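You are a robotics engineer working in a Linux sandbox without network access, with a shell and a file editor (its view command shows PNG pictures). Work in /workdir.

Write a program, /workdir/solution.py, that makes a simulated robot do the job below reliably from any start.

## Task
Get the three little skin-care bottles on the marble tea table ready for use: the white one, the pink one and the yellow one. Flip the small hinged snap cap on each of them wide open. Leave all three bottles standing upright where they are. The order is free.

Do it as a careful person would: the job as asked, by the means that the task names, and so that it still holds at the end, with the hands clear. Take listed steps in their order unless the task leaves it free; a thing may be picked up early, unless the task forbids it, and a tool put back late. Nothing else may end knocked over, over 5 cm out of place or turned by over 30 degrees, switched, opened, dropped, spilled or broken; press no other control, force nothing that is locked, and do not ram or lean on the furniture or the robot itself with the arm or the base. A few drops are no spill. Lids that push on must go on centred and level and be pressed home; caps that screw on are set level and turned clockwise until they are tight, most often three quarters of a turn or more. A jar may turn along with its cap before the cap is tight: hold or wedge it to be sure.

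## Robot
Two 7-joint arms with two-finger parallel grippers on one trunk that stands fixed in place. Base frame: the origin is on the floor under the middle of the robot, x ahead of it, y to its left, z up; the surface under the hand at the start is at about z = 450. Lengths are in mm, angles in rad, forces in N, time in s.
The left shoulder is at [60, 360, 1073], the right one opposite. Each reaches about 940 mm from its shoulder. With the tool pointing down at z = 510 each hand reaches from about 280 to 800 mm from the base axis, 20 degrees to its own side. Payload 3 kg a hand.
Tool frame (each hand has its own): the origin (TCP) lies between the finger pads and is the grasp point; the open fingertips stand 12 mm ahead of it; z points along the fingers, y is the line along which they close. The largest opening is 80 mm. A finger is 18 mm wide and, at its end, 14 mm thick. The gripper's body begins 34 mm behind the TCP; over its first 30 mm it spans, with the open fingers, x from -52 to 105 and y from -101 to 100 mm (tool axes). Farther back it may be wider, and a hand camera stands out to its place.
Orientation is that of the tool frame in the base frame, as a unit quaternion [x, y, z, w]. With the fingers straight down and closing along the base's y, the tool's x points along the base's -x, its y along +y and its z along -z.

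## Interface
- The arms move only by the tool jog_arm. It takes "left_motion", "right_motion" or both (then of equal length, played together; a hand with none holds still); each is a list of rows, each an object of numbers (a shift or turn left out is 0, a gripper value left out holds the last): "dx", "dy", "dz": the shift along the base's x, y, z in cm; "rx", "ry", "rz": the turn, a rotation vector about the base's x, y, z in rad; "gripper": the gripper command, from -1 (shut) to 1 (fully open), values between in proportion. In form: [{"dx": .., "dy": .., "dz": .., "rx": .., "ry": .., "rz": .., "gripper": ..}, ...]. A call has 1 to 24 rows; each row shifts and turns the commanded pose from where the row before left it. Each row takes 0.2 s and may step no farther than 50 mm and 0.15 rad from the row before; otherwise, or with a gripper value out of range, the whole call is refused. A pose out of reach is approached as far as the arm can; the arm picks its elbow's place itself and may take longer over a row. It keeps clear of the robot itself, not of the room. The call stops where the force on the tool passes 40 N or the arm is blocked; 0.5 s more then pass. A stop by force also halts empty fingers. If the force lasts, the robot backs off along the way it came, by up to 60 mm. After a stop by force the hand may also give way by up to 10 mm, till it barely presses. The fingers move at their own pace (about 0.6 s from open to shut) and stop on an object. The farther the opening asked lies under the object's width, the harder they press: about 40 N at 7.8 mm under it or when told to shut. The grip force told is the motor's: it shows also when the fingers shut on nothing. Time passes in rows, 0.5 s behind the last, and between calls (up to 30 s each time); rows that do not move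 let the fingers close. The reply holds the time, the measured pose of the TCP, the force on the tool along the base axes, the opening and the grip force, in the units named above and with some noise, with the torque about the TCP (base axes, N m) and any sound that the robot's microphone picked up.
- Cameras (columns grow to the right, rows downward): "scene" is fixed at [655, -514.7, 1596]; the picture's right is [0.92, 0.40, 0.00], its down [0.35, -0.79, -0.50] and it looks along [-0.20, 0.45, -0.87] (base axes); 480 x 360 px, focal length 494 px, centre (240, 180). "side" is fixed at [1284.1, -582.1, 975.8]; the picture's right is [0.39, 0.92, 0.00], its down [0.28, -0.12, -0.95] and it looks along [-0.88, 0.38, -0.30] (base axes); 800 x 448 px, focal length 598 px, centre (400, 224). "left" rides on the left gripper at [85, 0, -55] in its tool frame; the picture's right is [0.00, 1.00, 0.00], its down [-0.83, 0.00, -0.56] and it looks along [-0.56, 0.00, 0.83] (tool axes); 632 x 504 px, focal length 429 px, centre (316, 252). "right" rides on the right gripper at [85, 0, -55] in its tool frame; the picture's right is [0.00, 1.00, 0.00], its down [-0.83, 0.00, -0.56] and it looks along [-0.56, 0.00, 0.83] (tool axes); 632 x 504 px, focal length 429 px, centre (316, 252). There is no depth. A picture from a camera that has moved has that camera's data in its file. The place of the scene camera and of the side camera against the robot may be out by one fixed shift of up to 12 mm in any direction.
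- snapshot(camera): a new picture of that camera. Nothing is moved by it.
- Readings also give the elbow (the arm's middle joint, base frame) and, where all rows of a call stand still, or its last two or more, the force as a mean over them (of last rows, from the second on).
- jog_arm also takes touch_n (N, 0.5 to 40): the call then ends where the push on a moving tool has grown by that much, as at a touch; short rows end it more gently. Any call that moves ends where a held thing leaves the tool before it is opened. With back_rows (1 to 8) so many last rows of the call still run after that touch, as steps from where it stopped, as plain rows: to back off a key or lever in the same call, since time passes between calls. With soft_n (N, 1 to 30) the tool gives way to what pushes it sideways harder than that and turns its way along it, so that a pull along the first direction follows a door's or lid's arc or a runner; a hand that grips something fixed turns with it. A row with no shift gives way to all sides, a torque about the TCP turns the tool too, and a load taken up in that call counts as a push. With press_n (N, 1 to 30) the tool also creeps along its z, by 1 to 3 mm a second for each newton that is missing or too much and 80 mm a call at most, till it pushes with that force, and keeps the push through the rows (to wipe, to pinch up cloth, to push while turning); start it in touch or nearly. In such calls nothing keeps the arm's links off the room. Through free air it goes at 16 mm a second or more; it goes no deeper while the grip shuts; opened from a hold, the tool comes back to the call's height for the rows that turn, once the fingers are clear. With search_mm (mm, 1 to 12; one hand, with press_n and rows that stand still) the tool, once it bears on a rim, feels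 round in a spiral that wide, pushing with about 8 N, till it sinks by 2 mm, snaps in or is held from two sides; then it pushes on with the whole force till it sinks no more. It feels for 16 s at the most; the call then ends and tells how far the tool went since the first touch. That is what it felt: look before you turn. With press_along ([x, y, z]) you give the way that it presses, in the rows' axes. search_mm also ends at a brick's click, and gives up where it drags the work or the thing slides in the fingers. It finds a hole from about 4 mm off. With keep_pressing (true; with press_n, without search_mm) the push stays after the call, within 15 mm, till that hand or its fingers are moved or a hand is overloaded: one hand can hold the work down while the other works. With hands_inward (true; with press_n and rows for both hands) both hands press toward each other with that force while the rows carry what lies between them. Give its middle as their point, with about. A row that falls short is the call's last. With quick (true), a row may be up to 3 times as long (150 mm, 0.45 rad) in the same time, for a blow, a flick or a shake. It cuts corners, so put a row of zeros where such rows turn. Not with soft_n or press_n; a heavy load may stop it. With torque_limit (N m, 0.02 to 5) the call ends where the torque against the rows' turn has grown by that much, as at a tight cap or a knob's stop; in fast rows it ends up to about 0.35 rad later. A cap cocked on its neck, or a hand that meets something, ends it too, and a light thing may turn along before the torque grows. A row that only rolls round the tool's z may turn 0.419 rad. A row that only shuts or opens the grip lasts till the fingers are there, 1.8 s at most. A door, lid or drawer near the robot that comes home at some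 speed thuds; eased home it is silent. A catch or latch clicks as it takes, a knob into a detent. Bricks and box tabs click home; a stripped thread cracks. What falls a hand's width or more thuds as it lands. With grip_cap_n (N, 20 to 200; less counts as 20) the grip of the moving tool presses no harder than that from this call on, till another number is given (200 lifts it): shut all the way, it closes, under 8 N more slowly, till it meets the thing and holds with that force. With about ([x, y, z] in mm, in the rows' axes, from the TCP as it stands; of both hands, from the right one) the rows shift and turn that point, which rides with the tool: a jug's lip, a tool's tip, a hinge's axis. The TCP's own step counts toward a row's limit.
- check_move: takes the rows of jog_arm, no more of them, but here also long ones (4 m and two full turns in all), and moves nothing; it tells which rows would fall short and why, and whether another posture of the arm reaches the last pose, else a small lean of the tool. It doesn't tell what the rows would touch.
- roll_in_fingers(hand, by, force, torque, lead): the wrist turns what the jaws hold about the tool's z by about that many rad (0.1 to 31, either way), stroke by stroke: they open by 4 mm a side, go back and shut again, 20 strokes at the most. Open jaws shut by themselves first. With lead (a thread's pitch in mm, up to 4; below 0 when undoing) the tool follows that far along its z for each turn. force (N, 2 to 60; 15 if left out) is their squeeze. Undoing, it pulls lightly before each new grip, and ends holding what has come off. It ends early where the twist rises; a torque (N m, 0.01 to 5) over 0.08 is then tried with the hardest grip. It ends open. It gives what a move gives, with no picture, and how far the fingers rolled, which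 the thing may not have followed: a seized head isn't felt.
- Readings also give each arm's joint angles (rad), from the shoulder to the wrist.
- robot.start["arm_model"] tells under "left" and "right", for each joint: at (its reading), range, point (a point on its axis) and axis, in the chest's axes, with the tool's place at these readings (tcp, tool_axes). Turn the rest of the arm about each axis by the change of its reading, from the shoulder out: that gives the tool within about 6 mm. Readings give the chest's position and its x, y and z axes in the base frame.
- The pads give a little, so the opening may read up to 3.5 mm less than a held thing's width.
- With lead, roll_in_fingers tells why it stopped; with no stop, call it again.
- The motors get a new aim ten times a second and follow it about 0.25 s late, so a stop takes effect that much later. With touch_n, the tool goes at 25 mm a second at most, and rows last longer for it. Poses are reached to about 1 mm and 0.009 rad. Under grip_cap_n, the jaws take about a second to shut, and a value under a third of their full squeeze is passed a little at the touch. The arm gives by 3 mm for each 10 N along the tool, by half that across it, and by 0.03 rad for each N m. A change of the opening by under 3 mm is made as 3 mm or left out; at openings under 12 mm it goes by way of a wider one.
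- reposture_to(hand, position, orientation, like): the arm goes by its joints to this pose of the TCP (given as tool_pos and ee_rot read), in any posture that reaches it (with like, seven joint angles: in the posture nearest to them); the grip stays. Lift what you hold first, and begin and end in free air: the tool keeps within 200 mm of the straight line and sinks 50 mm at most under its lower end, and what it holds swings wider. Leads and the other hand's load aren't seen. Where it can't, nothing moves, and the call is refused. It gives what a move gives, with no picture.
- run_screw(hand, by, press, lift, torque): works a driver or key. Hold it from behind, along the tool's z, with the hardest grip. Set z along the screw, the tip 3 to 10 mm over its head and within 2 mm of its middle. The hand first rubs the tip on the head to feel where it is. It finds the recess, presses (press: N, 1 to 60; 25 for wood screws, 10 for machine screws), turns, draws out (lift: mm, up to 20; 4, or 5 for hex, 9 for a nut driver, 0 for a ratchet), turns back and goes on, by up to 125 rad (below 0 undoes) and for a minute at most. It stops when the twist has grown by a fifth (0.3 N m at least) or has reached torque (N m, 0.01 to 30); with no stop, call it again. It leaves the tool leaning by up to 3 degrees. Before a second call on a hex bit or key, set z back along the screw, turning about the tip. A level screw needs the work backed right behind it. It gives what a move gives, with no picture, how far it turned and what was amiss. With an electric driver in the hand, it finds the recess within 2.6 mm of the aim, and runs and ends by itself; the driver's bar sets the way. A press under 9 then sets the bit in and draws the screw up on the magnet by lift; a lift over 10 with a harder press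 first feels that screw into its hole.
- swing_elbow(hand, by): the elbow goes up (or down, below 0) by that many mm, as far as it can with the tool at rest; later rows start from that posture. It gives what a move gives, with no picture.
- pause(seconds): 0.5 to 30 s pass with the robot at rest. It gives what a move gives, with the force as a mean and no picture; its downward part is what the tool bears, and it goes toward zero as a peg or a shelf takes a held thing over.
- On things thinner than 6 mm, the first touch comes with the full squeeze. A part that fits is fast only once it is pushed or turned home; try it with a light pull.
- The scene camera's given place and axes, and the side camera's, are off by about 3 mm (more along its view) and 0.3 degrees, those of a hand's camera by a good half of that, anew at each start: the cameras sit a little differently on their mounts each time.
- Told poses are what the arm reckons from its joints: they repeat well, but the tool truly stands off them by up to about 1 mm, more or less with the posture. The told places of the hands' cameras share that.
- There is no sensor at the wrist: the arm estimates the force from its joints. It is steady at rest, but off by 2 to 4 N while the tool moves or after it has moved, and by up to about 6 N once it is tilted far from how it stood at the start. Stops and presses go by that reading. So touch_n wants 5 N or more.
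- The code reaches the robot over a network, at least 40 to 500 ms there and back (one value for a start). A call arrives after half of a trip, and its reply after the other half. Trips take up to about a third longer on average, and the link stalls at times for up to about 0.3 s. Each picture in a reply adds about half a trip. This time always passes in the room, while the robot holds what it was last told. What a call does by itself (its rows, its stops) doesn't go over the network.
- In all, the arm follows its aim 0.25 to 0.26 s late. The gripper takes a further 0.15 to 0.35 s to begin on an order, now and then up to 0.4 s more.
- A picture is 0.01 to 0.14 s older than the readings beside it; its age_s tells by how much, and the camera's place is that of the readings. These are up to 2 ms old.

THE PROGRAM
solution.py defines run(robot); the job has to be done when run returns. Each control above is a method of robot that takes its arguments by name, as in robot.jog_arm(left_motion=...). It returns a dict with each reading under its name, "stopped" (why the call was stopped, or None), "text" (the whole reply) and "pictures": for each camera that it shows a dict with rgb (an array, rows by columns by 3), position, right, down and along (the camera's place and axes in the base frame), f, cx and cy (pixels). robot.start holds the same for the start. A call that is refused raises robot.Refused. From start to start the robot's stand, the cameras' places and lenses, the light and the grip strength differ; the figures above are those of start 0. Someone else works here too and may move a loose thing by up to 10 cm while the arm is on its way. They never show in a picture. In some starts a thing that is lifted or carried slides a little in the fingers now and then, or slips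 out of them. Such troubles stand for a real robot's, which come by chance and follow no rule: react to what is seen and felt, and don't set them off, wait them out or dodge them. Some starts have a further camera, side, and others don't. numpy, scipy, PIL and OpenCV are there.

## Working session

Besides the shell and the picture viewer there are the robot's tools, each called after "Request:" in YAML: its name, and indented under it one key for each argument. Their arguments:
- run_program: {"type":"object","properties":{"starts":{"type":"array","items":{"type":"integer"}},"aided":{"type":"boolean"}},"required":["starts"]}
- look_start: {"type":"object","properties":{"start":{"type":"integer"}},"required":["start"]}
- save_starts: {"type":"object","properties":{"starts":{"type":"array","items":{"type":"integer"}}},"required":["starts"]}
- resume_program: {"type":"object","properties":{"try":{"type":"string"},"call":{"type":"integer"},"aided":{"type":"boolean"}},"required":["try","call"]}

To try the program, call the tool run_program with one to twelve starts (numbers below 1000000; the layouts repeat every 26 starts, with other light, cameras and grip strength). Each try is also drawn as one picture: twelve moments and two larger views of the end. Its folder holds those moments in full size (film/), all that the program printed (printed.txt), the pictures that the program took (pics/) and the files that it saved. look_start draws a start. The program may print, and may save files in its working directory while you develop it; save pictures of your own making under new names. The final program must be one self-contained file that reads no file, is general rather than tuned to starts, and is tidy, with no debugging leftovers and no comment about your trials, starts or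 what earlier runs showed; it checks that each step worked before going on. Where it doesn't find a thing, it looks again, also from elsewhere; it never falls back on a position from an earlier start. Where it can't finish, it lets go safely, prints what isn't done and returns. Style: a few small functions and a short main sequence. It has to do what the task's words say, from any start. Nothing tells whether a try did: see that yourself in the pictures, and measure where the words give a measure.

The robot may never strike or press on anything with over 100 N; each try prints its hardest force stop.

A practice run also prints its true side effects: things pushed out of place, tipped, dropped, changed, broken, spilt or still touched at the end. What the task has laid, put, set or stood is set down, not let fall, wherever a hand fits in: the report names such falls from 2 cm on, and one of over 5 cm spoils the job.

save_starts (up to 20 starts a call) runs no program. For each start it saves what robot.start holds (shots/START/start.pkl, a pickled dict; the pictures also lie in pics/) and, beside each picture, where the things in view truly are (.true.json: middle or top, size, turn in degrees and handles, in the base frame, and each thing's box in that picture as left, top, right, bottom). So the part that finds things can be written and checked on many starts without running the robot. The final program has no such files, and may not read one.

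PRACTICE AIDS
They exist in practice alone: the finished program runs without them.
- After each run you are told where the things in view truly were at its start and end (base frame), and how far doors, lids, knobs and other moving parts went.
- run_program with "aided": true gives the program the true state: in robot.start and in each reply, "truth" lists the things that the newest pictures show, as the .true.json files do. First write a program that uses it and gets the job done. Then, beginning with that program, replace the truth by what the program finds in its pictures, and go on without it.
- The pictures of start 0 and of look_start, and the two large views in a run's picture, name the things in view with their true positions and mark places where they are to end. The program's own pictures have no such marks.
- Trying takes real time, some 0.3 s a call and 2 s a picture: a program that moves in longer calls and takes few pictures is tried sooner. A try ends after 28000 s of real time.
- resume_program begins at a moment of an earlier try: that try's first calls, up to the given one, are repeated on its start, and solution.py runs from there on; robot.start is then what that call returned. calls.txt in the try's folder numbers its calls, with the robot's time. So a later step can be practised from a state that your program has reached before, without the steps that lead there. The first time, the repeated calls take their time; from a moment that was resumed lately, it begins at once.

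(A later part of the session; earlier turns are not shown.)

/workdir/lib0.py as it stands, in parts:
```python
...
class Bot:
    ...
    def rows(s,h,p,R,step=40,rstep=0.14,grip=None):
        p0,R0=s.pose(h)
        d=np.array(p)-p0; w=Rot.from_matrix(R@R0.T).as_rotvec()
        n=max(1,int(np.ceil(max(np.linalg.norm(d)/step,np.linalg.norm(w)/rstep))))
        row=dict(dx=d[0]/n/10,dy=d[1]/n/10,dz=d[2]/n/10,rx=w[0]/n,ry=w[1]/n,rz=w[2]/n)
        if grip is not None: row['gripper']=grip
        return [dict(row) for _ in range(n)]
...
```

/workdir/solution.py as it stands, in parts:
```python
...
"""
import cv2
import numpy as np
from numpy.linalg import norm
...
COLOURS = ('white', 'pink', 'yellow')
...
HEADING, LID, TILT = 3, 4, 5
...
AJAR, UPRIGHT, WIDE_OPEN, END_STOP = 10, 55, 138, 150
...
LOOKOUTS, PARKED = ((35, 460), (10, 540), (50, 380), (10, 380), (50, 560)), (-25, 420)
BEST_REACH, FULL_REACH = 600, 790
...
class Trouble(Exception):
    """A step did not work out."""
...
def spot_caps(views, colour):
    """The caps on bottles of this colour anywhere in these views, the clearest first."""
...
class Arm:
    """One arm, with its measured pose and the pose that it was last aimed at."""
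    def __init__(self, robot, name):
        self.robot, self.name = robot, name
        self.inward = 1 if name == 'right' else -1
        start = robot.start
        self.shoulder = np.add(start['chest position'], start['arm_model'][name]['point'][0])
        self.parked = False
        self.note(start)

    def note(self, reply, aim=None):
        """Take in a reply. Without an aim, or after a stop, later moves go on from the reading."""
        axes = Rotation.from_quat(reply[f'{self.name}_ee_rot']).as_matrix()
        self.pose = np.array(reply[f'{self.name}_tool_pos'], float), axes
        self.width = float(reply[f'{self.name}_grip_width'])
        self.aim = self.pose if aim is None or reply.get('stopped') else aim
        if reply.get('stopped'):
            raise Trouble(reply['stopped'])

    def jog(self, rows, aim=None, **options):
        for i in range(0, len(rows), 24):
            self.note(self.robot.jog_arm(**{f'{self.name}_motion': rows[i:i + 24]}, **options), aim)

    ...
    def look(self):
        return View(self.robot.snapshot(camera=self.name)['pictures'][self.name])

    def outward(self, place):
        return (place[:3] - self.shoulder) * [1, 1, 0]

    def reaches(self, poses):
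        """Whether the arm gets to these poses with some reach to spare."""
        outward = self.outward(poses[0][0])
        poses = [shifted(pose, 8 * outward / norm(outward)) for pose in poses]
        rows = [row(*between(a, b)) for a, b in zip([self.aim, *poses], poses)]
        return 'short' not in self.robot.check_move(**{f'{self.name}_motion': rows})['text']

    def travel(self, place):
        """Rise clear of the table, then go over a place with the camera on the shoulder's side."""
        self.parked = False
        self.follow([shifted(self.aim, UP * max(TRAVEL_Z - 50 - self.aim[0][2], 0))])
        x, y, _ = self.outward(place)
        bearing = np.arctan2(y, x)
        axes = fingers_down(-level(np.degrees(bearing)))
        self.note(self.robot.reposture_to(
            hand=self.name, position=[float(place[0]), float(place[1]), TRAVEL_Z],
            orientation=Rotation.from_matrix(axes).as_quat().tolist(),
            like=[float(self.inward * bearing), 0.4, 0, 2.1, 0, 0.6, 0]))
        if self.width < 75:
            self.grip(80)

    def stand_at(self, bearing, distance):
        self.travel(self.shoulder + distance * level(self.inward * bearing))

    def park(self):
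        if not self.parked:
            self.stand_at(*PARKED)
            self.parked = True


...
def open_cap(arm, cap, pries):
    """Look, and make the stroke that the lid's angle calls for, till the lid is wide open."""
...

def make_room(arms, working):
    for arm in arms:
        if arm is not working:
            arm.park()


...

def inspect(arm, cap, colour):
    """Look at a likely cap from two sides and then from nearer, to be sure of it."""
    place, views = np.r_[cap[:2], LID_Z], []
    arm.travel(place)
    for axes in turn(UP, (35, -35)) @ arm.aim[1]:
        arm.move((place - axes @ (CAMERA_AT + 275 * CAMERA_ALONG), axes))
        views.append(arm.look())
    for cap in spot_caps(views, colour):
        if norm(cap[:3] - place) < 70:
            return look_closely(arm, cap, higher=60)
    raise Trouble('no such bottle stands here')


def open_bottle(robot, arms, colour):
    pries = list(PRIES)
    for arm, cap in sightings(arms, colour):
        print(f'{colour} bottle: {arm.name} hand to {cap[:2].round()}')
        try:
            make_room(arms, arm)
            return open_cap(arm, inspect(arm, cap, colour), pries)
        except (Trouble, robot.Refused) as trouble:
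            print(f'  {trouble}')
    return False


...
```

Request:
run_program:
  starts: [106,109,110,111,112,113,114,115]

```text
start 106: the program ran to its end; ended at 286 s after 156 calls; force stops 0; side effects: none; picture: runs/019_start106/film.png
truly, at the start (base frame, mm): hand gel bottle lid middle [715.0, -139.0, 593.0], turned to -0.0 degrees (shut 0.0, open 150.0); face lotion bottle lid middle [429.0, -30.0, 593.0], turned to -0.0 degrees (shut 0.0, open 150.0); baby oil bottle lid middle [449.0, 170.0, 583.0], turned to -0.0 degrees (shut 0.0, open 150.0); remote control middle [641.0, -293.0, 565.0], turned 145.0 degrees; baby oil bottle middle [450.0, 170.0, 514.0], turned -90.0 degrees; snack tub middle [680.0, -320.0, 530.0], turned 145.0 degrees; snack tub middle [665.0, -535.0, 618.0], turned 145.0 degrees; fruit bowl middle [395.0, -330.0, 509.0], turned 145.0 degrees; food tub lid middle [665.0, -535.0, 542.0], turned 145.0 degrees; hand gel bottle middle [715.0, -140.0, 519.0], turned 145.0 degrees; mandarin middle [353.0, -335.0, 477.0], turned -180.0 degrees; face lotion bottle middle [430.0, -30.0, 519.0], turned -90.0 degrees; wipes pack middle [900.0, 350.0, 487.0], turned 180.0 degrees; food tub middle [665.0, -535.0, 497.0], turned 145.0 degrees
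truly, at the end (base frame, mm): hand gel bottle lid middle [696.0, -167.0, 593.0], turned to 150.0 degrees (shut 0.0, open 150.0); face lotion bottle lid middle [464.0, -30.0, 594.0], turned to 147.7 degrees (shut 0.0, open 150.0); baby oil bottle lid middle [483.0, 170.0, 584.0], turned to 146.0 degrees (shut 0.0, open 150.0); snack tub middle [665.0, -535.0, 618.0], turned 145.0 degrees; water flask cap middle [790.0, -650.0, 730.0], turned 145.0 degrees; food tub lid middle [665.0, -535.0, 542.0], turned 145.0 degrees; fruit bowl middle [395.0, -330.0, 509.0], turned 145.0 degrees; mandarin middle [421.0, -366.0, 477.0], turned -130.0 degrees; remote control middle [641.0, -293.0, 565.0], turned 145.0 degrees
truly, parts that move: hand gel bottle lid turns from 0 (shut) to 150 (open) degrees: -0 at the start, -0 to 150 on the way, 150 at the end; face lotion bottle lid turns from 0 (shut) to 150 (open) degrees: -0 at the start, -0 to 147.7 on the way, 147.7 at the end; baby oil bottle lid turns from 0 (shut) to 150 (open) degrees: -0 at the start, -0 to 146 on the way, 146 at the end
white bottle: right hand to [ 700. -141.]
  the lid stands at 0 degrees
  the lid stands at 32 degrees
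  the lid stands at 65 degrees
  the lid stands at 150 degrees
pink bottle: left hand to [426. -33.]
  the lid stands at 0 degrees
  the lid stands at 31 degrees
  the lid stands at 67 degrees
  the lid stands at 147 degrees
yellow bottle: right hand to [447. 172.]
  the lid stands at 0 degrees
  the lid stands at 29 degrees
  the lid stands at 64 degrees
  the lid stands at 146 degrees
All three caps are wide open.

start 109: the program ran to its end; ended at 287 s after 153 calls; force stops 0; side effects: none; picture: runs/019_start109/film.png
truly, at the start (base frame, mm): hand gel bottle lid middle [715.0, -139.0, 593.0], turned to -0.0 degrees (shut 0.0, open 150.0); face lotion bottle lid middle [429.0, -30.0, 593.0], turned to -0.0 degrees (shut 0.0, open 150.0); baby oil bottle lid middle [449.0, 170.0, 583.0], turned to -0.0 degrees (shut 0.0, open 150.0); remote control middle [641.0, -293.0, 565.0], turned 145.0 degrees; baby oil bottle middle [450.0, 170.0, 514.0], turned -90.0 degrees; snack tub middle [680.0, -320.0, 530.0], turned 145.0 degrees; hand gel bottle middle [715.0, -140.0, 519.0], turned 145.0 degrees; snack tub middle [665.0, -535.0, 618.0], turned 145.0 degrees; face lotion bottle middle [430.0, -30.0, 519.0], turned -90.0 degrees; fruit bowl middle [395.0, -330.0, 509.0], turned 145.0 degrees; food tub lid middle [665.0, -535.0, 542.0], turned 145.0 degrees; mandarin middle [415.0, -290.0, 477.0], turned -80.0 degrees
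truly, at the end (base frame, mm): hand gel bottle lid middle [696.0, -167.0, 593.0], turned to 150.0 degrees (shut 0.0, open 150.0); face lotion bottle lid middle [464.0, -30.0, 593.0], turned to 150.0 degrees (shut 0.0, open 150.0); baby oil bottle lid middle [484.0, 170.0, 583.0], turned to 149.9 degrees (shut 0.0, open 150.0); snack tub middle [665.0, -535.0, 618.0], turned 145.0 degrees; water flask cap middle [790.0, -650.0, 730.0], turned 145.0 degrees; food tub lid middle [665.0, -535.0, 542.0], turned 145.0 degrees; fruit bowl middle [395.0, -330.0, 509.0], turned 145.0 degrees; mandarin middle [421.0, -366.0, 477.0], turned -130.0 degrees; remote control middle [641.0, -293.0, 565.0], turned 145.0 degrees
truly, parts that move: hand gel bottle lid turns from 0 (shut) to 150 (open) degrees: -0 at the start, -0 to 150 on the way, 150 at the end; face lotion bottle lid turns from 0 (shut) to 150 (open) degrees: -0 at the start, -0 to 150 on the way, 150 at the end; baby oil bottle lid turns from 0 (shut) to 150 (open) degrees: -0 at the start, -0 to 149.9 on the way, 149.9 at the end
white bottle: right hand to [ 702. -139.]
  the lid stands at 0 degrees
  the lid stands at 44 degrees
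  the lid stands at 67 degrees
  the lid stands at 150 degrees
pink bottle: left hand to [431. -30.]
  the lid stands at 0 degrees
  the lid stands at 29 degrees
  the lid stands at 67 degrees
  the lid stands at 150 degrees
yellow bottle: right hand to [450. 168.]
  the lid stands at 0 degrees
  the lid stands at 33 degrees
  the lid stands at 70 degrees
  the lid stands at 150 degrees
All three caps are wide open.

start 110: the program ran to its end; ended at 316 s after 152 calls; force stops 0; side effects: none; picture: runs/019_start110/film.png
truly, at the start (base frame, mm): hand gel bottle lid middle [715.0, -189.0, 593.0], turned to -0.0 degrees (shut 0.0, open 150.0); face lotion bottle lid middle [429.0, -80.0, 593.0], turned to -0.0 degrees (shut 0.0, open 150.0); baby oil bottle lid middle [449.0, 120.0, 583.0], turned to -0.0 degrees (shut 0.0, open 150.0); remote control middle [641.0, -343.0, 565.0], turned 145.0 degrees; snack tub middle [680.0, -370.0, 530.0], turned 145.0 degrees; hand gel bottle middle [715.0, -190.0, 519.0], turned 145.0 degrees; baby oil bottle middle [450.0, 120.0, 514.0], turned -90.0 degrees; snack tub middle [665.0, -585.0, 618.0], turned 145.0 degrees; fruit bowl middle [395.0, -380.0, 509.0], turned 145.0 degrees; food tub lid middle [665.0, -585.0, 542.0], turned 145.0 degrees; mandarin middle [421.0, -416.0, 477.0], turned -130.0 degrees; face lotion bottle middle [430.0, -80.0, 519.0], turned -90.0 degrees; food tub middle [665.0, -585.0, 497.0], turned 145.0 degrees; kitchen roll middle [970.0, 0.0, 580.0], turned -180.0 degrees; water flask cap middle [790.0, -700.0, 730.0], turned 145.0 degrees
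truly, at the end (base frame, mm): hand gel bottle lid middle [696.0, -217.0, 593.0], turned to 150.0 degrees (shut 0.0, open 150.0); face lotion bottle lid middle [463.0, -80.0, 595.0], turned to 144.7 degrees (shut 0.0, open 150.0); baby oil bottle lid middle [484.0, 120.0, 583.0], turned to 150.0 degrees (shut 0.0, open 150.0); snack tub middle [665.0, -585.0, 618.0], turned 145.0 degrees; food tub lid middle [665.0, -585.0, 542.0], turned 145.0 degrees; fruit bowl middle [395.0, -380.0, 509.0], turned 145.0 degrees; water flask cap middle [790.0, -700.0, 730.0], turned 145.0 degrees; remote control middle [641.0, -343.0, 565.0], turned 145.0 degrees; mandarin middle [421.0, -416.0, 477.0], turned -130.0 degrees; mandarin middle [353.0, -385.0, 477.0], turned -180.0 degrees
truly, parts that move: hand gel bottle lid turns from 0 (shut) to 150 (open) degrees: -0 at the start, -0 to 150 on the way, 150 at the end; face lotion bottle lid turns from 0 (shut) to 150 (open) degrees: -0 at the start, -0 to 144.7 on the way, 144.7 at the end; baby oil bottle lid turns from 0 (shut) to 150 (open) degrees: -0 at the start, -0 to 150 on the way, 150 at the end
white bottle: right hand to [ 708. -189.]
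  the lid stands at 1 degrees
  the lid stands at 20 degrees
  the lid stands at 67 degrees
  the lid stands at 150 degrees
pink bottle: left hand to [429. -81.]
  the lid stands at 0 degrees
  the lid stands at 22 degrees
  the lid stands at 60 degrees
  the lid stands at 145 degrees
yellow bottle: right hand to [450. 122.]
  the lid stands at 0 degrees
  the lid stands at 27 degrees
  the lid stands at 66 degrees
  the lid stands at 150 degrees
All three caps are wide open.

start 111: the program ran to its end; ended at 324 s after 159 calls; force stops 0; side effects: none; picture: runs/019_start111/film.png
truly, at the start (base frame, mm): hand gel bottle lid middle [715.0, -90.0, 593.0], turned to -0.0 degrees (shut 0.0, open 150.0); face lotion bottle lid middle [429.0, 20.0, 593.0], turned to -0.0 degrees (shut 0.0, open 150.0); baby oil bottle lid middle [449.0, 220.0, 583.0], turned to -0.0 degrees (shut 0.0, open 150.0); remote control middle [641.0, -243.0, 565.0], turned 145.0 degrees; baby oil bottle middle [450.0, 220.0, 514.0], turned -90.0 degrees; fruit bowl middle [395.0, -280.0, 509.0], turned 145.0 degrees; snack tub middle [680.0, -270.0, 530.0], turned 145.0 degrees; face lotion bottle middle [430.0, 20.0, 519.0], turned -90.0 degrees; mandarin middle [415.0, -240.0, 477.0], turned -80.0 degrees; snack tub middle [665.0, -485.0, 618.0], turned 145.0 degrees; mandarin middle [421.0, -316.0, 477.0], turned -130.0 degrees; mandarin middle [353.0, -285.0, 477.0], turned 180.0 degrees; hand gel bottle middle [715.0, -90.0, 519.0], turned 145.0 degrees; food tub lid middle [665.0, -485.0, 542.0], turned 145.0 degrees
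truly, at the end (base frame, mm): hand gel bottle lid middle [696.0, -118.0, 593.0], turned to 150.0 degrees (shut 0.0, open 150.0); face lotion bottle lid middle [462.0, 20.0, 594.0], turned to 145.3 degrees (shut 0.0, open 150.0); baby oil bottle lid middle [482.0, 220.0, 585.0], turned to 144.2 degrees (shut 0.0, open 150.0); snack tub middle [665.0, -485.0, 618.0], turned 145.0 degrees; water flask cap middle [790.0, -600.0, 730.0], turned 145.0 degrees; food tub lid middle [665.0, -485.0, 542.0], turned 145.0 degrees
truly, parts that move: hand gel bottle lid turns from 0 (shut) to 150 (open) degrees: -0 at the start, -0 to 150 on the way, 150 at the end; face lotion bottle lid turns from 0 (shut) to 150 (open) degrees: -0 at the start, -0 to 145.3 on the way, 145.3 at the end; baby oil bottle lid turns from 0 (shut) to 150 (open) degrees: -0 at the start, -0 to 144.2 on the way, 144.2 at the end
white bottle: right hand to [701. -90.]
  the lid stands at 1 degrees
  the lid stands at 27 degrees
  the lid stands at 64 degrees
  the lid stands at 150 degrees
pink bottle: right hand to [428.  22.]
  the lid stands at 0 degrees
  the lid stands at 28 degrees
  the lid stands at 61 degrees
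  the lid stands at 145 degrees
yellow bottle: right hand to [449. 226.]
  the lid stands at 0 degrees
  the lid stands at 27 degrees
  the lid stands at 63 degrees
  the lid stands at 145 degrees
All three caps are wide open.

start 112: the program ran to its end; ended at 276 s after 154 calls; force stops 0; side effects: none; picture: runs/019_start112/film.png
truly, at the start (base frame, mm): hand gel bottle lid middle [715.0, -139.0, 593.0], turned to -0.0 degrees (shut 0.0, open 150.0); face lotion bottle lid middle [429.0, -30.0, 593.0], turned to -0.0 degrees (shut 0.0, open 150.0); baby oil bottle lid middle [449.0, 170.0, 583.0], turned to -0.0 degrees (shut 0.0, open 150.0); remote control middle [641.0, -293.0, 565.0], turned 145.0 degrees; snack tub middle [680.0, -320.0, 530.0], turned 145.0 degrees; snack tub middle [665.0, -535.0, 618.0], turned 145.0 degrees; hand gel bottle middle [715.0, -140.0, 519.0], turned 145.0 degrees; baby oil bottle middle [450.0, 170.0, 514.0], turned -90.0 degrees; fruit bowl middle [395.0, -330.0, 509.0], turned 145.0 degrees; mandarin middle [415.0, -290.0, 477.0], turned -80.0 degrees; mandarin middle [421.0, -366.0, 477.0], turned -130.0 degrees; food tub lid middle [665.0, -535.0, 542.0], turned 145.0 degrees; face lotion bottle middle [430.0, -30.0, 519.0], turned -90.0 degrees; mandarin middle [353.0, -335.0, 477.0], turned -180.0 degrees; food tub middle [665.0, -535.0, 497.0], turned 145.0 degrees
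truly, at the end (base frame, mm): hand gel bottle lid middle [695.0, -168.0, 593.0], turned to 150.0 degrees (shut 0.0, open 150.0); face lotion bottle lid middle [463.0, -30.0, 593.0], turned to 148.7 degrees (shut 0.0, open 150.0); baby oil bottle lid middle [484.0, 170.0, 583.0], turned to 150.0 degrees (shut 0.0, open 150.0); snack tub middle [665.0, -535.0, 618.0], turned 145.0 degrees; water flask cap middle [790.0, -650.0, 730.0], turned 145.0 degrees; food tub lid middle [665.0, -535.0, 542.0], turned 145.0 degrees; fruit bowl middle [395.0, -330.0, 509.0], turned 145.0 degrees; mandarin middle [421.0, -366.0, 477.0], turned -130.0 degrees; remote control middle [641.0, -293.0, 565.0], turned 145.0 degrees
truly, parts that move: hand gel bottle lid turns from 0 (shut) to 150 (open) degrees: -0 at the start, -0 to 150 on the way, 150 at the end; face lotion bottle lid turns from 0 (shut) to 150 (open) degrees: -0 at the start, -0 to 148.7 on the way, 148.7 at the end; baby oil bottle lid turns from 0 (shut) to 150 (open) degrees: -0 at the start, -0 to 150 on the way, 150 at the end
white bottle: right hand to [ 704. -144.]
  the lid stands at 0 degrees
  the lid stands at 30 degrees
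  the lid stands at 69 degrees
  the lid stands at 150 degrees
pink bottle: left hand to [429. -35.]
  the lid stands at 0 degrees
  the lid stands at 28 degrees
  the lid stands at 65 degrees
  the lid stands at 150 degrees
yellow bottle: right hand to [452. 170.]
  the lid stands at 0 degrees
  the lid stands at 28 degrees
  the lid stands at 71 degrees
  the lid stands at 150 degrees
All three caps are wide open.

start 113: the program ran to its end; ended at 322 s after 151 calls; force stops 0; side effects: none; picture: runs/019_start113/film.png
truly, at the start (base frame, mm): hand gel bottle lid middle [715.0, -190.0, 593.0], turned to -0.0 degrees (shut 0.0, open 150.0); face lotion bottle lid middle [429.0, -80.0, 593.0], turned to -0.0 degrees (shut 0.0, open 150.0); baby oil bottle lid middle [449.0, 120.0, 583.0], turned to -0.0 degrees (shut 0.0, open 150.0); remote control middle [641.0, -343.0, 565.0], turned 145.0 degrees; baby oil bottle middle [450.0, 120.0, 514.0], turned -90.0 degrees; fruit bowl middle [395.0, -380.0, 509.0], turned 145.0 degrees; mandarin middle [415.0, -340.0, 477.0], turned -80.0 degrees; face lotion bottle middle [430.0, -80.0, 519.0], turned -90.0 degrees; snack tub middle [680.0, -370.0, 530.0], turned 145.0 degrees; mandarin middle [421.0, -416.0, 477.0], turned -130.0 degrees; wipes pack middle [900.0, 300.0, 487.0], turned 180.0 degrees; mandarin middle [353.0, -385.0, 477.0], turned 180.0 degrees; hand gel bottle middle [715.0, -190.0, 519.0], turned 145.0 degrees; snack tub middle [665.0, -585.0, 618.0], turned 145.0 degrees
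truly, at the end (base frame, mm): hand gel bottle lid middle [696.0, -218.0, 593.0], turned to 148.5 degrees (shut 0.0, open 150.0); face lotion bottle lid middle [463.0, -80.0, 594.0], turned to 146.0 degrees (shut 0.0, open 150.0); baby oil bottle lid middle [483.0, 120.0, 584.0], turned to 145.3 degrees (shut 0.0, open 150.0); snack tub middle [665.0, -585.0, 618.0], turned 145.0 degrees; food tub lid middle [665.0, -585.0, 542.0], turned 145.0 degrees; fruit bowl middle [395.0, -380.0, 509.0], turned 145.0 degrees; water flask cap middle [790.0, -700.0, 730.0], turned 145.0 degrees; remote control middle [641.0, -343.0, 565.0], turned 145.0 degrees; mandarin middle [421.0, -416.0, 477.0], turned -130.0 degrees; mandarin middle [353.0, -385.0, 477.0], turned 180.0 degrees; mandarin middle [415.0, -340.0, 477.0], turned -80.0 degrees
truly, parts that move: hand gel bottle lid turns from 0 (shut) to 150 (open) degrees: -0 at the start, -0 to 148.5 on the way, 148.5 at the end; face lotion bottle lid turns from 0 (shut) to 150 (open) degrees: -0 at the start, -0 to 146 on the way, 146 at the end; baby oil bottle lid turns from 0 (shut) to 150 (open) degrees: -0 at the start, -0 to 145.3 on the way, 145.3 at the end
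white bottle: right hand to [ 704. -191.]
  the lid stands at 0 degrees
  the lid stands at 25 degrees
  the lid stands at 68 degrees
  the lid stands at 148 degrees
pink bottle: left hand to [429. -82.]
  the lid stands at 0 degrees
  the lid stands at 24 degrees
  the lid stands at 68 degrees
  the lid stands at 145 degrees
yellow bottle: right hand to [450. 118.]
  the lid stands at 0 degrees
  the lid stands at 26 degrees
  the lid stands at 68 degrees
  the lid stands at 145 degrees
All three caps are wide open.

start 114: the program ran to its end; ended at 273 s after 158 calls; force stops 0; side effects: none; picture: runs/019_start114/film.png
truly, at the start (base frame, mm): hand gel bottle lid middle [715.0, -89.0, 593.0], turned to -0.0 degrees (shut 0.0, open 150.0); face lotion bottle lid middle [429.0, 20.0, 593.0], turned to -0.0 degrees (shut 0.0, open 150.0); baby oil bottle lid middle [449.0, 220.0, 583.0], turned to -0.0 degrees (shut 0.0, open 150.0); remote control middle [641.0, -243.0, 565.0], turned 145.0 degrees; snack tub middle [680.0, -270.0, 530.0], turned 145.0 degrees; snack tub middle [665.0, -485.0, 618.0], turned 145.0 degrees; hand gel bottle middle [715.0, -90.0, 519.0], turned 145.0 degrees; baby oil bottle middle [450.0, 220.0, 514.0], turned -90.0 degrees; food tub lid middle [665.0, -485.0, 542.0], turned 145.0 degrees; fruit bowl middle [395.0, -280.0, 509.0], turned 145.0 degrees
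truly, at the end (base frame, mm): hand gel bottle lid middle [696.0, -118.0, 593.0], turned to 150.0 degrees (shut 0.0, open 150.0); face lotion bottle lid middle [463.0, 20.0, 594.0], turned to 147.4 degrees (shut 0.0, open 150.0); baby oil bottle lid middle [483.0, 220.0, 584.0], turned to 146.4 degrees (shut 0.0, open 150.0); snack tub middle [665.0, -485.0, 618.0], turned 145.0 degrees; water flask cap middle [790.0, -600.0, 730.0], turned 145.0 degrees; food tub lid middle [665.0, -485.0, 542.0], turned 145.0 degrees
truly, parts that move: hand gel bottle lid turns from 0 (shut) to 150 (open) degrees: -0 at the start, -0 to 150 on the way, 150 at the end; face lotion bottle lid turns from 0 (shut) to 150 (open) degrees: -0 at the start, -0 to 147.4 on the way, 147.4 at the end; baby oil bottle lid turns from 0 (shut) to 150 (open) degrees: -0 at the start, -0 to 146.4 on the way, 146.4 at the end
white bottle: right hand to [709. -91.]
  the lid stands at 1 degrees
  the lid stands at 27 degrees
  the lid stands at 67 degrees
  the lid stands at 150 degrees
pink bottle: right hand to [428.  17.]
  the lid stands at 0 degrees
  the lid stands at 28 degrees
  the lid stands at 66 degrees
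  the lid stands at 146 degrees
yellow bottle: right hand to [448. 218.]
  the lid stands at 0 degrees
  the lid stands at 27 degrees
  the lid stands at 58 degrees
  the lid stands at 146 degrees
All three caps are wide open.

start 115: the program ran to its end; ended at 294 s after 154 calls; force stops 0; side effects: none; picture: runs/019_start115/film.png
truly, at the start (base frame, mm): hand gel bottle lid middle [715.0, -140.0, 593.0], turned to -0.0 degrees (shut 0.0, open 150.0); face lotion bottle lid middle [429.0, -30.0, 593.0], turned to -0.0 degrees (shut 0.0, open 150.0); baby oil bottle lid middle [449.0, 170.0, 583.0], turned to -0.0 degrees (shut 0.0, open 150.0); remote control middle [641.0, -293.0, 565.0], turned 145.0 degrees; fruit bowl middle [395.0, -330.0, 509.0], turned 145.0 degrees; snack tub middle [680.0, -320.0, 530.0], turned 145.0 degrees; face lotion bottle middle [430.0, -30.0, 519.0], turned -90.0 degrees; hand gel bottle middle [715.0, -140.0, 519.0], turned 145.0 degrees; mandarin middle [421.0, -366.0, 477.0], turned -130.0 degrees; baby oil bottle middle [450.0, 170.0, 514.0], turned -90.0 degrees; snack tub middle [665.0, -535.0, 618.0], turned 145.0 degrees; food tub lid middle [665.0, -535.0, 542.0], turned 145.0 degrees; wipes pack middle [900.0, 350.0, 487.0], turned 180.0 degrees; food tub middle [665.0, -535.0, 497.0], turned 145.0 degrees
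truly, at the end (base frame, mm): hand gel bottle lid middle [696.0, -168.0, 593.0], turned to 150.0 degrees (shut 0.0, open 150.0); face lotion bottle lid middle [464.0, -30.0, 594.0], turned to 146.4 degrees (shut 0.0, open 150.0); baby oil bottle lid middle [484.0, 170.0, 583.0], turned to 149.8 degrees (shut 0.0, open 150.0); snack tub middle [665.0, -535.0, 618.0], turned 145.0 degrees; water flask cap middle [790.0, -650.0, 730.0], turned 145.0 degrees; food tub lid middle [665.0, -535.0, 542.0], turned 145.0 degrees; fruit bowl middle [395.0, -330.0, 509.0], turned 145.0 degrees; mandarin middle [421.0, -366.0, 477.0], turned -130.0 degrees; remote control middle [641.0, -293.0, 565.0], turned 145.0 degrees
truly, parts that move: hand gel bottle lid turns from 0 (shut) to 150 (open) degrees: -0 at the start, -0 to 150 on the way, 150 at the end; face lotion bottle lid turns from 0 (shut) to 150 (open) degrees: -0 at the start, -0 to 146.4 on the way, 146.4 at the end; baby oil bottle lid turns from 0 (shut) to 150 (open) degrees: -0 at the start, -0 to 149.8 on the way, 149.8 at the end
white bottle: right hand to [ 705. -142.]
  the lid stands at 0 degrees
  the lid stands at 27 degrees
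  the lid stands at 69 degrees
  the lid stands at 150 degrees
pink bottle: left hand to [431. -31.]
  the lid stands at 0 degrees
  the lid stands at 49 degrees
  the lid stands at 61 degrees
  the lid stands at 147 degrees
yellow bottle: right hand to [452. 169.]
  the lid stands at 0 degrees
  the lid stands at 28 degrees
  the lid stands at 68 degrees
  the lid stands at 149 degrees
All three caps are wide open.
```

```bash
cd /workdir && cp solution.py sol_v3.py && python - <<'E'
s=open('solution.py').read()
def sub(a,b):
    global s
    assert s.count(a)==1,(a,s.count(a)); s=s.replace(a,b)
sub('''    def note(self, reply, aim=None):
''','''    def call(self, control, **arguments):
        try:
            return getattr(self.robot, control)(**arguments)
        except self.robot.Refused as refusal:
            raise Trouble(refusal) from None

    def note(self, reply, aim=None):
''')
sub("self.note(self.robot.jog_arm(**{f'{self.name}_motion': rows[i:i + 24]}, **options), aim)","self.note(self.call('jog_arm', **{self.motion: rows[i:i + 24]}, **options), aim)")
sub("self.robot, self.name = robot, name\n","self.robot, self.name, self.motion = robot, name, f'{name}_motion'\n")
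sub("self.robot.snapshot(camera=self.name)","self.call('snapshot', camera=self.name)")
sub("self.robot.check_move(**{f'{self.name}_motion': rows})","self.call('check_move', **{self.motion: rows})")
sub('''self.robot.reposture_to(
            hand=self.name, position''','''self.call(
            'reposture_to', hand=self.name, position''')
a=s.index("def make_room("); b=s.index("def inspect(")
s=s[:a]+'''@contextmanager
def attempt():
    """Report a step that does not work out, and go on with the next."""
    try:
        yield
    except Trouble as trouble:
        print(f'  {trouble}')


def make_room(arms, working):
    for arm in arms:
        if arm is not working:
            arm.park()


def sightings(arms, colour):
    """Look from one place after another; gives likely caps, each with an arm to go there."""
    for lookout, scout in product(LOOKOUTS, arms):
        caps = []
        with attempt():
            make_room(arms, scout)
            scout.stand_at(*lookout)
            caps = spot_caps([scout.look()], colour)
        for cap in caps[:2]:
            within_reach = [arm for arm in arms if norm(arm.outward(cap)) < FULL_REACH]
            for arm in sorted(within_reach, key=lambda a: abs(norm(a.outward(cap)) - BEST_REACH)):
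                yield arm, cap


'''+s[b:]
a=s.index("def open_bottle(")
s=s[:a]+'''def open_bottle(arms, colour):
    pries = list(PRIES)
    for arm, cap in sightings(arms, colour):
        print(f'{colour} bottle: {arm.name} hand to {cap[:2].round()}')
        with attempt():
            make_room(arms, arm)
            return open_cap(arm, inspect(arm, cap, colour), pries)
    return False


def run(robot):
    arms = [Arm(robot, 'right'), Arm(robot, 'left')]
    not_done = [colour for colour in COLOURS if not open_bottle(arms, colour)]
    for arm in arms:
        with attempt():
            arm.park()
    for colour in not_done:
        print(f'Not done: the cap of the {colour} bottle was not seen wide open.')
    if not not_done:
        print('All three caps are wide open.')
'''
sub('''import cv2
''','''from contextlib import contextmanager
from itertools import product

import cv2
''')
open('solution.py','w').write(s)
E
cp solution.py main.py
cat > dev1.py <<'E'

# ---- dev: faults
PRIES = ((5, 0),) + PRIES
_bt=bottle_tilt
def bottle_tilt(view,cap):
    t=_bt(view,cap); print('   tilt',round(t,1)); return t
_lc=look_closely; SEEN=set()
def look_closely(arm,cap,higher=0):
    c=_lc(arm,cap,higher)
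    key=(round(c[0]/150),round(c[1]/100) if c[0]<600 else 0,int(np.digitize(c[LID],(AJAR,UPRIGHT,WIDE_OPEN))))
    if not higher: print('   at',c.round().tolist())
    if not higher and key[2] and key not in SEEN:
        SEEN.add(key); raise Trouble('INJECTED')
    return c
E
cat main.py dev1.py > solution.py; python -c "import solution"
```

```text
(no output)
```

Request:
run_program:
  starts: [11,101]
  aided: true

```text
start 11: the program ran to its end; ended at 846 s after 405 calls; force stops 1, the hardest at 40 N; side effects: none; picture: runs/020_start11/film.png
truly, at the start (base frame, mm): hand gel bottle lid middle [715.0, -139.0, 593.0], turned to -0.0 degrees (shut 0.0, open 150.0); face lotion bottle lid middle [429.0, -30.0, 593.0], turned to -0.0 degrees (shut 0.0, open 150.0); baby oil bottle lid middle [449.0, 170.0, 583.0], turned to -0.0 degrees (shut 0.0, open 150.0); remote control middle [641.0, -293.0, 565.0], turned 145.0 degrees; baby oil bottle middle [450.0, 170.0, 514.0], turned -90.0 degrees; fruit bowl middle [395.0, -330.0, 509.0], turned 145.0 degrees; snack tub middle [680.0, -320.0, 530.0], turned 145.0 degrees; mandarin middle [415.0, -290.0, 477.0], turned -80.0 degrees; mandarin middle [421.0, -366.0, 477.0], turned -130.0 degrees; face lotion bottle middle [430.0, -30.0, 519.0], turned -90.0 degrees; hand gel bottle middle [715.0, -140.0, 519.0], turned 145.0 degrees; mandarin middle [353.0, -335.0, 477.0], turned -180.0 degrees; snack tub middle [665.0, -535.0, 618.0], turned 145.0 degrees; wipes pack middle [900.0, 350.0, 487.0], turned 180.0 degrees; kitchen roll middle [970.0, 50.0, 580.0], turned -180.0 degrees; food tub lid middle [665.0, -535.0, 542.0], turned 145.0 degrees
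truly, at the end (base frame, mm): hand gel bottle lid middle [697.0, -166.0, 593.0], turned to 150.0 degrees (shut 0.0, open 150.0); face lotion bottle lid middle [464.0, -30.0, 594.0], turned to 146.4 degrees (shut 0.0, open 150.0); baby oil bottle lid middle [477.0, 175.0, 584.0], turned to 147.2 degrees (shut 0.0, open 150.0); snack tub middle [665.0, -535.0, 618.0], turned 145.0 degrees; water flask cap middle [790.0, -650.0, 730.0], turned 145.0 degrees; food tub lid middle [665.0, -535.0, 542.0], turned 145.0 degrees; fruit bowl middle [395.0, -330.0, 509.0], turned 145.0 degrees; mandarin middle [421.0, -366.0, 477.0], turned -130.0 degrees; remote control middle [641.0, -293.0, 565.0], turned 145.0 degrees
truly, parts that move: hand gel bottle lid turns from 0 (shut) to 150 (open) degrees: -0 at the start, -0 to 150 on the way, 150 at the end; face lotion bottle lid turns from 0 (shut) to 150 (open) degrees: -0 at the start, -0 to 146.4 on the way, 146.4 at the end; baby oil bottle lid turns from 0 (shut) to 150 (open) degrees: -0 at the start, -0 to 147.2 on the way, 147.2 at the end

   at [717.0, -138.0, 587.0, 54.0, 65.0, 0.0]
  INJECTED
white bottle: left hand to [ 252. -205.]
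  no such bottle stands here
white bottle: right hand to [ 252. -205.]
  the arm fell short
white bottle: left hand to [ 250. -389.]
  it found no way there; nothing moved
white bottle: right hand to [ 250. -389.]
  it found no way there; nothing moved
white bottle: right hand to [ 740. -134.]
   at [717.0, -138.0, 587.0, 53.0, 65.0, 0.0]
  the lid stands at 65 degrees
   at [716.0, -137.0, 589.0, 55.0, 150.0, 0.0]
  INJECTED
white bottle: right hand to [660. -15.]
  no such bottle stands here
white bottle: left hand to [660. -15.]
  no such bottle stands here
white bottle: right hand to [ 721. -143.]
  the cap is not where it was
pink bottle: left hand to [428. -32.]
   at [430.0, -28.0, 591.0, 180.0, 0.0, 0.0]
  the lid stands at 0 degrees
   tilt 0
   tilt 0.2
   at [430.0, -30.0, 590.0, 179.0, 28.0, 0.0]
  INJECTED
pink bottle: right hand to [428. -32.]
   at [429.0, -32.0, 588.0, 181.0, 28.0, 0.0]
  the lid stands at 28 degrees
   at [429.0, -32.0, 588.0, 181.0, 66.0, 0.0]
  INJECTED
pink bottle: left hand to [433. -43.]
   at [430.0, -30.0, 590.0, 180.0, 66.0, 0.0]
  the lid stands at 66 degrees
   at [429.0, -29.0, 591.0, 179.0, 147.0, 0.0]
  INJECTED
pink bottle: right hand to [433. -43.]
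   at [429.0, -32.0, 588.0, 180.0, 146.0, 0.0]
  the lid stands at 146 degrees
yellow bottle: right hand to [448. 169.]
   at [449.0, 168.0, 578.0, 180.0, 0.0, 0.0]
  the lid stands at 0 degrees
  stopped in row 7 (right hand): the force on the tool passed its limit at 40 N (the readings are from after the stop); the commanded pose is now the measured one
yellow bottle: left hand to [448. 169.]
   at [442.0, 170.0, 581.0, 181.0, 0.0, 0.0]
  the lid stands at 0 degrees
   tilt 16.6
   tilt 18.2
   at [443.0, 175.0, 581.0, 181.0, 1.0, 0.0]
  the lid stands at 1 degrees
   tilt 0.7
   tilt 0
   at [443.0, 175.0, 580.0, 181.0, 49.0, 0.0]
  INJECTED
yellow bottle: right hand to [447. 164.]
   at [442.0, 173.0, 577.0, 180.0, 50.0, 0.0]
  the lid stands at 50 degrees
   at [442.0, 173.0, 578.0, 181.0, 64.0, 0.0]
  INJECTED
yellow bottle: left hand to [447. 164.]
   at [443.0, 174.0, 579.0, 181.0, 65.0, 0.0]
  the lid stands at 65 degrees
   at [443.0, 176.0, 581.0, 179.0, 149.0, 0.0]
  INJECTED
yellow bottle: right hand to [442. 174.]
   at [442.0, 172.0, 579.0, 181.0, 147.0, 0.0]
  the lid stands at 147 degrees
Not done: the cap of the white bottle was not seen wide open.

start 101: the program ran to its end; ended at 699 s after 368 calls; force stops 0; side effects: none; picture: runs/020_start101/film.png
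truly, at the start (base frame, mm): hand gel bottle lid middle [715.0, -140.0, 593.0], turned to -0.0 degrees (shut 0.0, open 150.0); face lotion bottle lid middle [429.0, -30.0, 593.0], turned to -0.0 degrees (shut 0.0, open 150.0); baby oil bottle lid middle [449.0, 170.0, 583.0], turned to -0.0 degrees (shut 0.0, open 150.0); remote control middle [641.0, -293.0, 565.0], turned 145.0 degrees; snack tub middle [680.0, -320.0, 530.0], turned 145.0 degrees; snack tub middle [665.0, -535.0, 618.0], turned 145.0 degrees; food tub lid middle [665.0, -535.0, 542.0], turned 145.0 degrees; hand gel bottle middle [715.0, -140.0, 519.0], turned 145.0 degrees; baby oil bottle middle [450.0, 170.0, 514.0], turned -90.0 degrees; fruit bowl middle [395.0, -330.0, 509.0], turned 145.0 degrees; mandarin middle [415.0, -290.0, 477.0], turned -80.0 degrees; mandarin middle [421.0, -366.0, 477.0], turned -130.0 degrees; food tub middle [665.0, -535.0, 497.0], turned 145.0 degrees; water flask cap middle [790.0, -650.0, 730.0], turned 145.0 degrees; mandarin middle [353.0, -335.0, 477.0], turned 180.0 degrees; face lotion bottle middle [430.0, -30.0, 519.0], turned -90.0 degrees
truly, at the end (base frame, mm): hand gel bottle lid middle [696.0, -168.0, 593.0], turned to 150.0 degrees (shut 0.0, open 150.0); face lotion bottle lid middle [462.0, -25.0, 594.0], turned to 148.1 degrees (shut 0.0, open 150.0); baby oil bottle lid middle [484.0, 170.0, 584.0], turned to 147.5 degrees (shut 0.0, open 150.0); snack tub middle [665.0, -535.0, 618.0], turned 145.0 degrees; water flask cap middle [790.0, -650.0, 730.0], turned 145.0 degrees; food tub lid middle [665.0, -535.0, 542.0], turned 145.0 degrees; fruit bowl middle [395.0, -330.0, 509.0], turned 145.0 degrees; mandarin middle [421.0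, -366.0, 477.0], turned -130.0 degrees; remote control middle [641.0, -293.0, 565.0], turned 145.0 degrees
truly, parts that move: hand gel bottle lid turns from 0 (shut) to 150 (open) degrees: -0 at the start, -0 to 150 on the way, 150 at the end; face lotion bottle lid turns from 0 (shut) to 150 (open) degrees: -0 at the start, -0 to 148.1 on the way, 148.1 at the end; baby oil bottle lid turns from 0 (shut) to 150 (open) degrees: -0 at the start, -0 to 147.5 on the way, 147.5 at the end
white bottle: right hand to [ 703. -141.]
   at [714.0, -139.0, 591.0, 54.0, 0.0, 0.0]
  the lid stands at 0 degrees
   tilt 0
   tilt 0
   at [714.0, -138.0, 590.0, 56.0, 28.0, 0.0]
  INJECTED
white bottle: right hand to [ 718. -137.]
   at [715.0, -138.0, 590.0, 55.0, 28.0, 0.0]
  the lid stands at 28 degrees
   at [715.0, -140.0, 589.0, 54.0, 66.0, 0.0]
  INJECTED
white bottle: left hand to [ 253. -214.]
  no such bottle stands here
white bottle: right hand to [ 253. -214.]
  the arm fell short
white bottle: left hand to [ 253. -374.]
  it found no way there; nothing moved
white bottle: right hand to [ 253. -374.]
  it found no way there; nothing moved
white bottle: right hand to [ 742. -135.]
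   at [716.0, -140.0, 589.0, 55.0, 67.0, 0.0]
  the lid stands at 67 degrees
   at [714.0, -139.0, 591.0, 56.0, 150.0, 0.0]
  INJECTED
white bottle: right hand to [ 719. -141.]
   at [714.0, -139.0, 591.0, 56.0, 149.0, 0.0]
  the lid stands at 149 degrees
pink bottle: left hand to [428. -34.]
   at [430.0, -30.0, 589.0, 180.0, 0.0, 0.0]
  the lid stands at 0 degrees
   tilt 16.5
   tilt 17.4
   at [429.0, -24.0, 589.0, 180.0, 0.0, 0.0]
  the lid stands at 0 degrees
   tilt 0
   tilt 0
   at [427.0, -25.0, 588.0, 180.0, 43.0, 0.0]
  INJECTED
pink bottle: right hand to [428. -34.]
   at [428.0, -26.0, 590.0, 181.0, 44.0, 0.0]
  the lid stands at 44 degrees
   at [428.0, -26.0, 590.0, 182.0, 68.0, 0.0]
  INJECTED
pink bottle: left hand to [426. -21.]
   at [428.0, -25.0, 589.0, 180.0, 68.0, 0.0]
  the lid stands at 68 degrees
   at [427.0, -25.0, 590.0, 180.0, 148.0, 0.0]
  INJECTED
pink bottle: right hand to [426. -21.]
   at [428.0, -26.0, 591.0, 181.0, 147.0, 0.0]
  the lid stands at 147 degrees
yellow bottle: right hand to [449. 169.]
   at [450.0, 169.0, 580.0, 179.0, 0.0, 0.0]
  the lid stands at 0 degrees
   tilt 0
   tilt 0
   at [450.0, 168.0, 581.0, 179.0, 27.0, 0.0]
  INJECTED
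yellow bottle: left hand to [449. 169.]
   at [450.0, 170.0, 579.0, 180.0, 27.0, 0.0]
  the lid stands at 27 degrees
   at [450.0, 170.0, 579.0, 179.0, 67.0, 0.0]
  INJECTED
yellow bottle: right hand to [448. 164.]
   at [450.0, 169.0, 581.0, 180.0, 68.0, 0.0]
  the lid stands at 68 degrees
   at [450.0, 169.0, 581.0, 180.0, 146.0, 0.0]
  INJECTED
yellow bottle: left hand to [448. 164.]
   at [449.0, 170.0, 579.0, 179.0, 147.0, 0.0]
  the lid stands at 147 degrees
All three caps are wide open.
```

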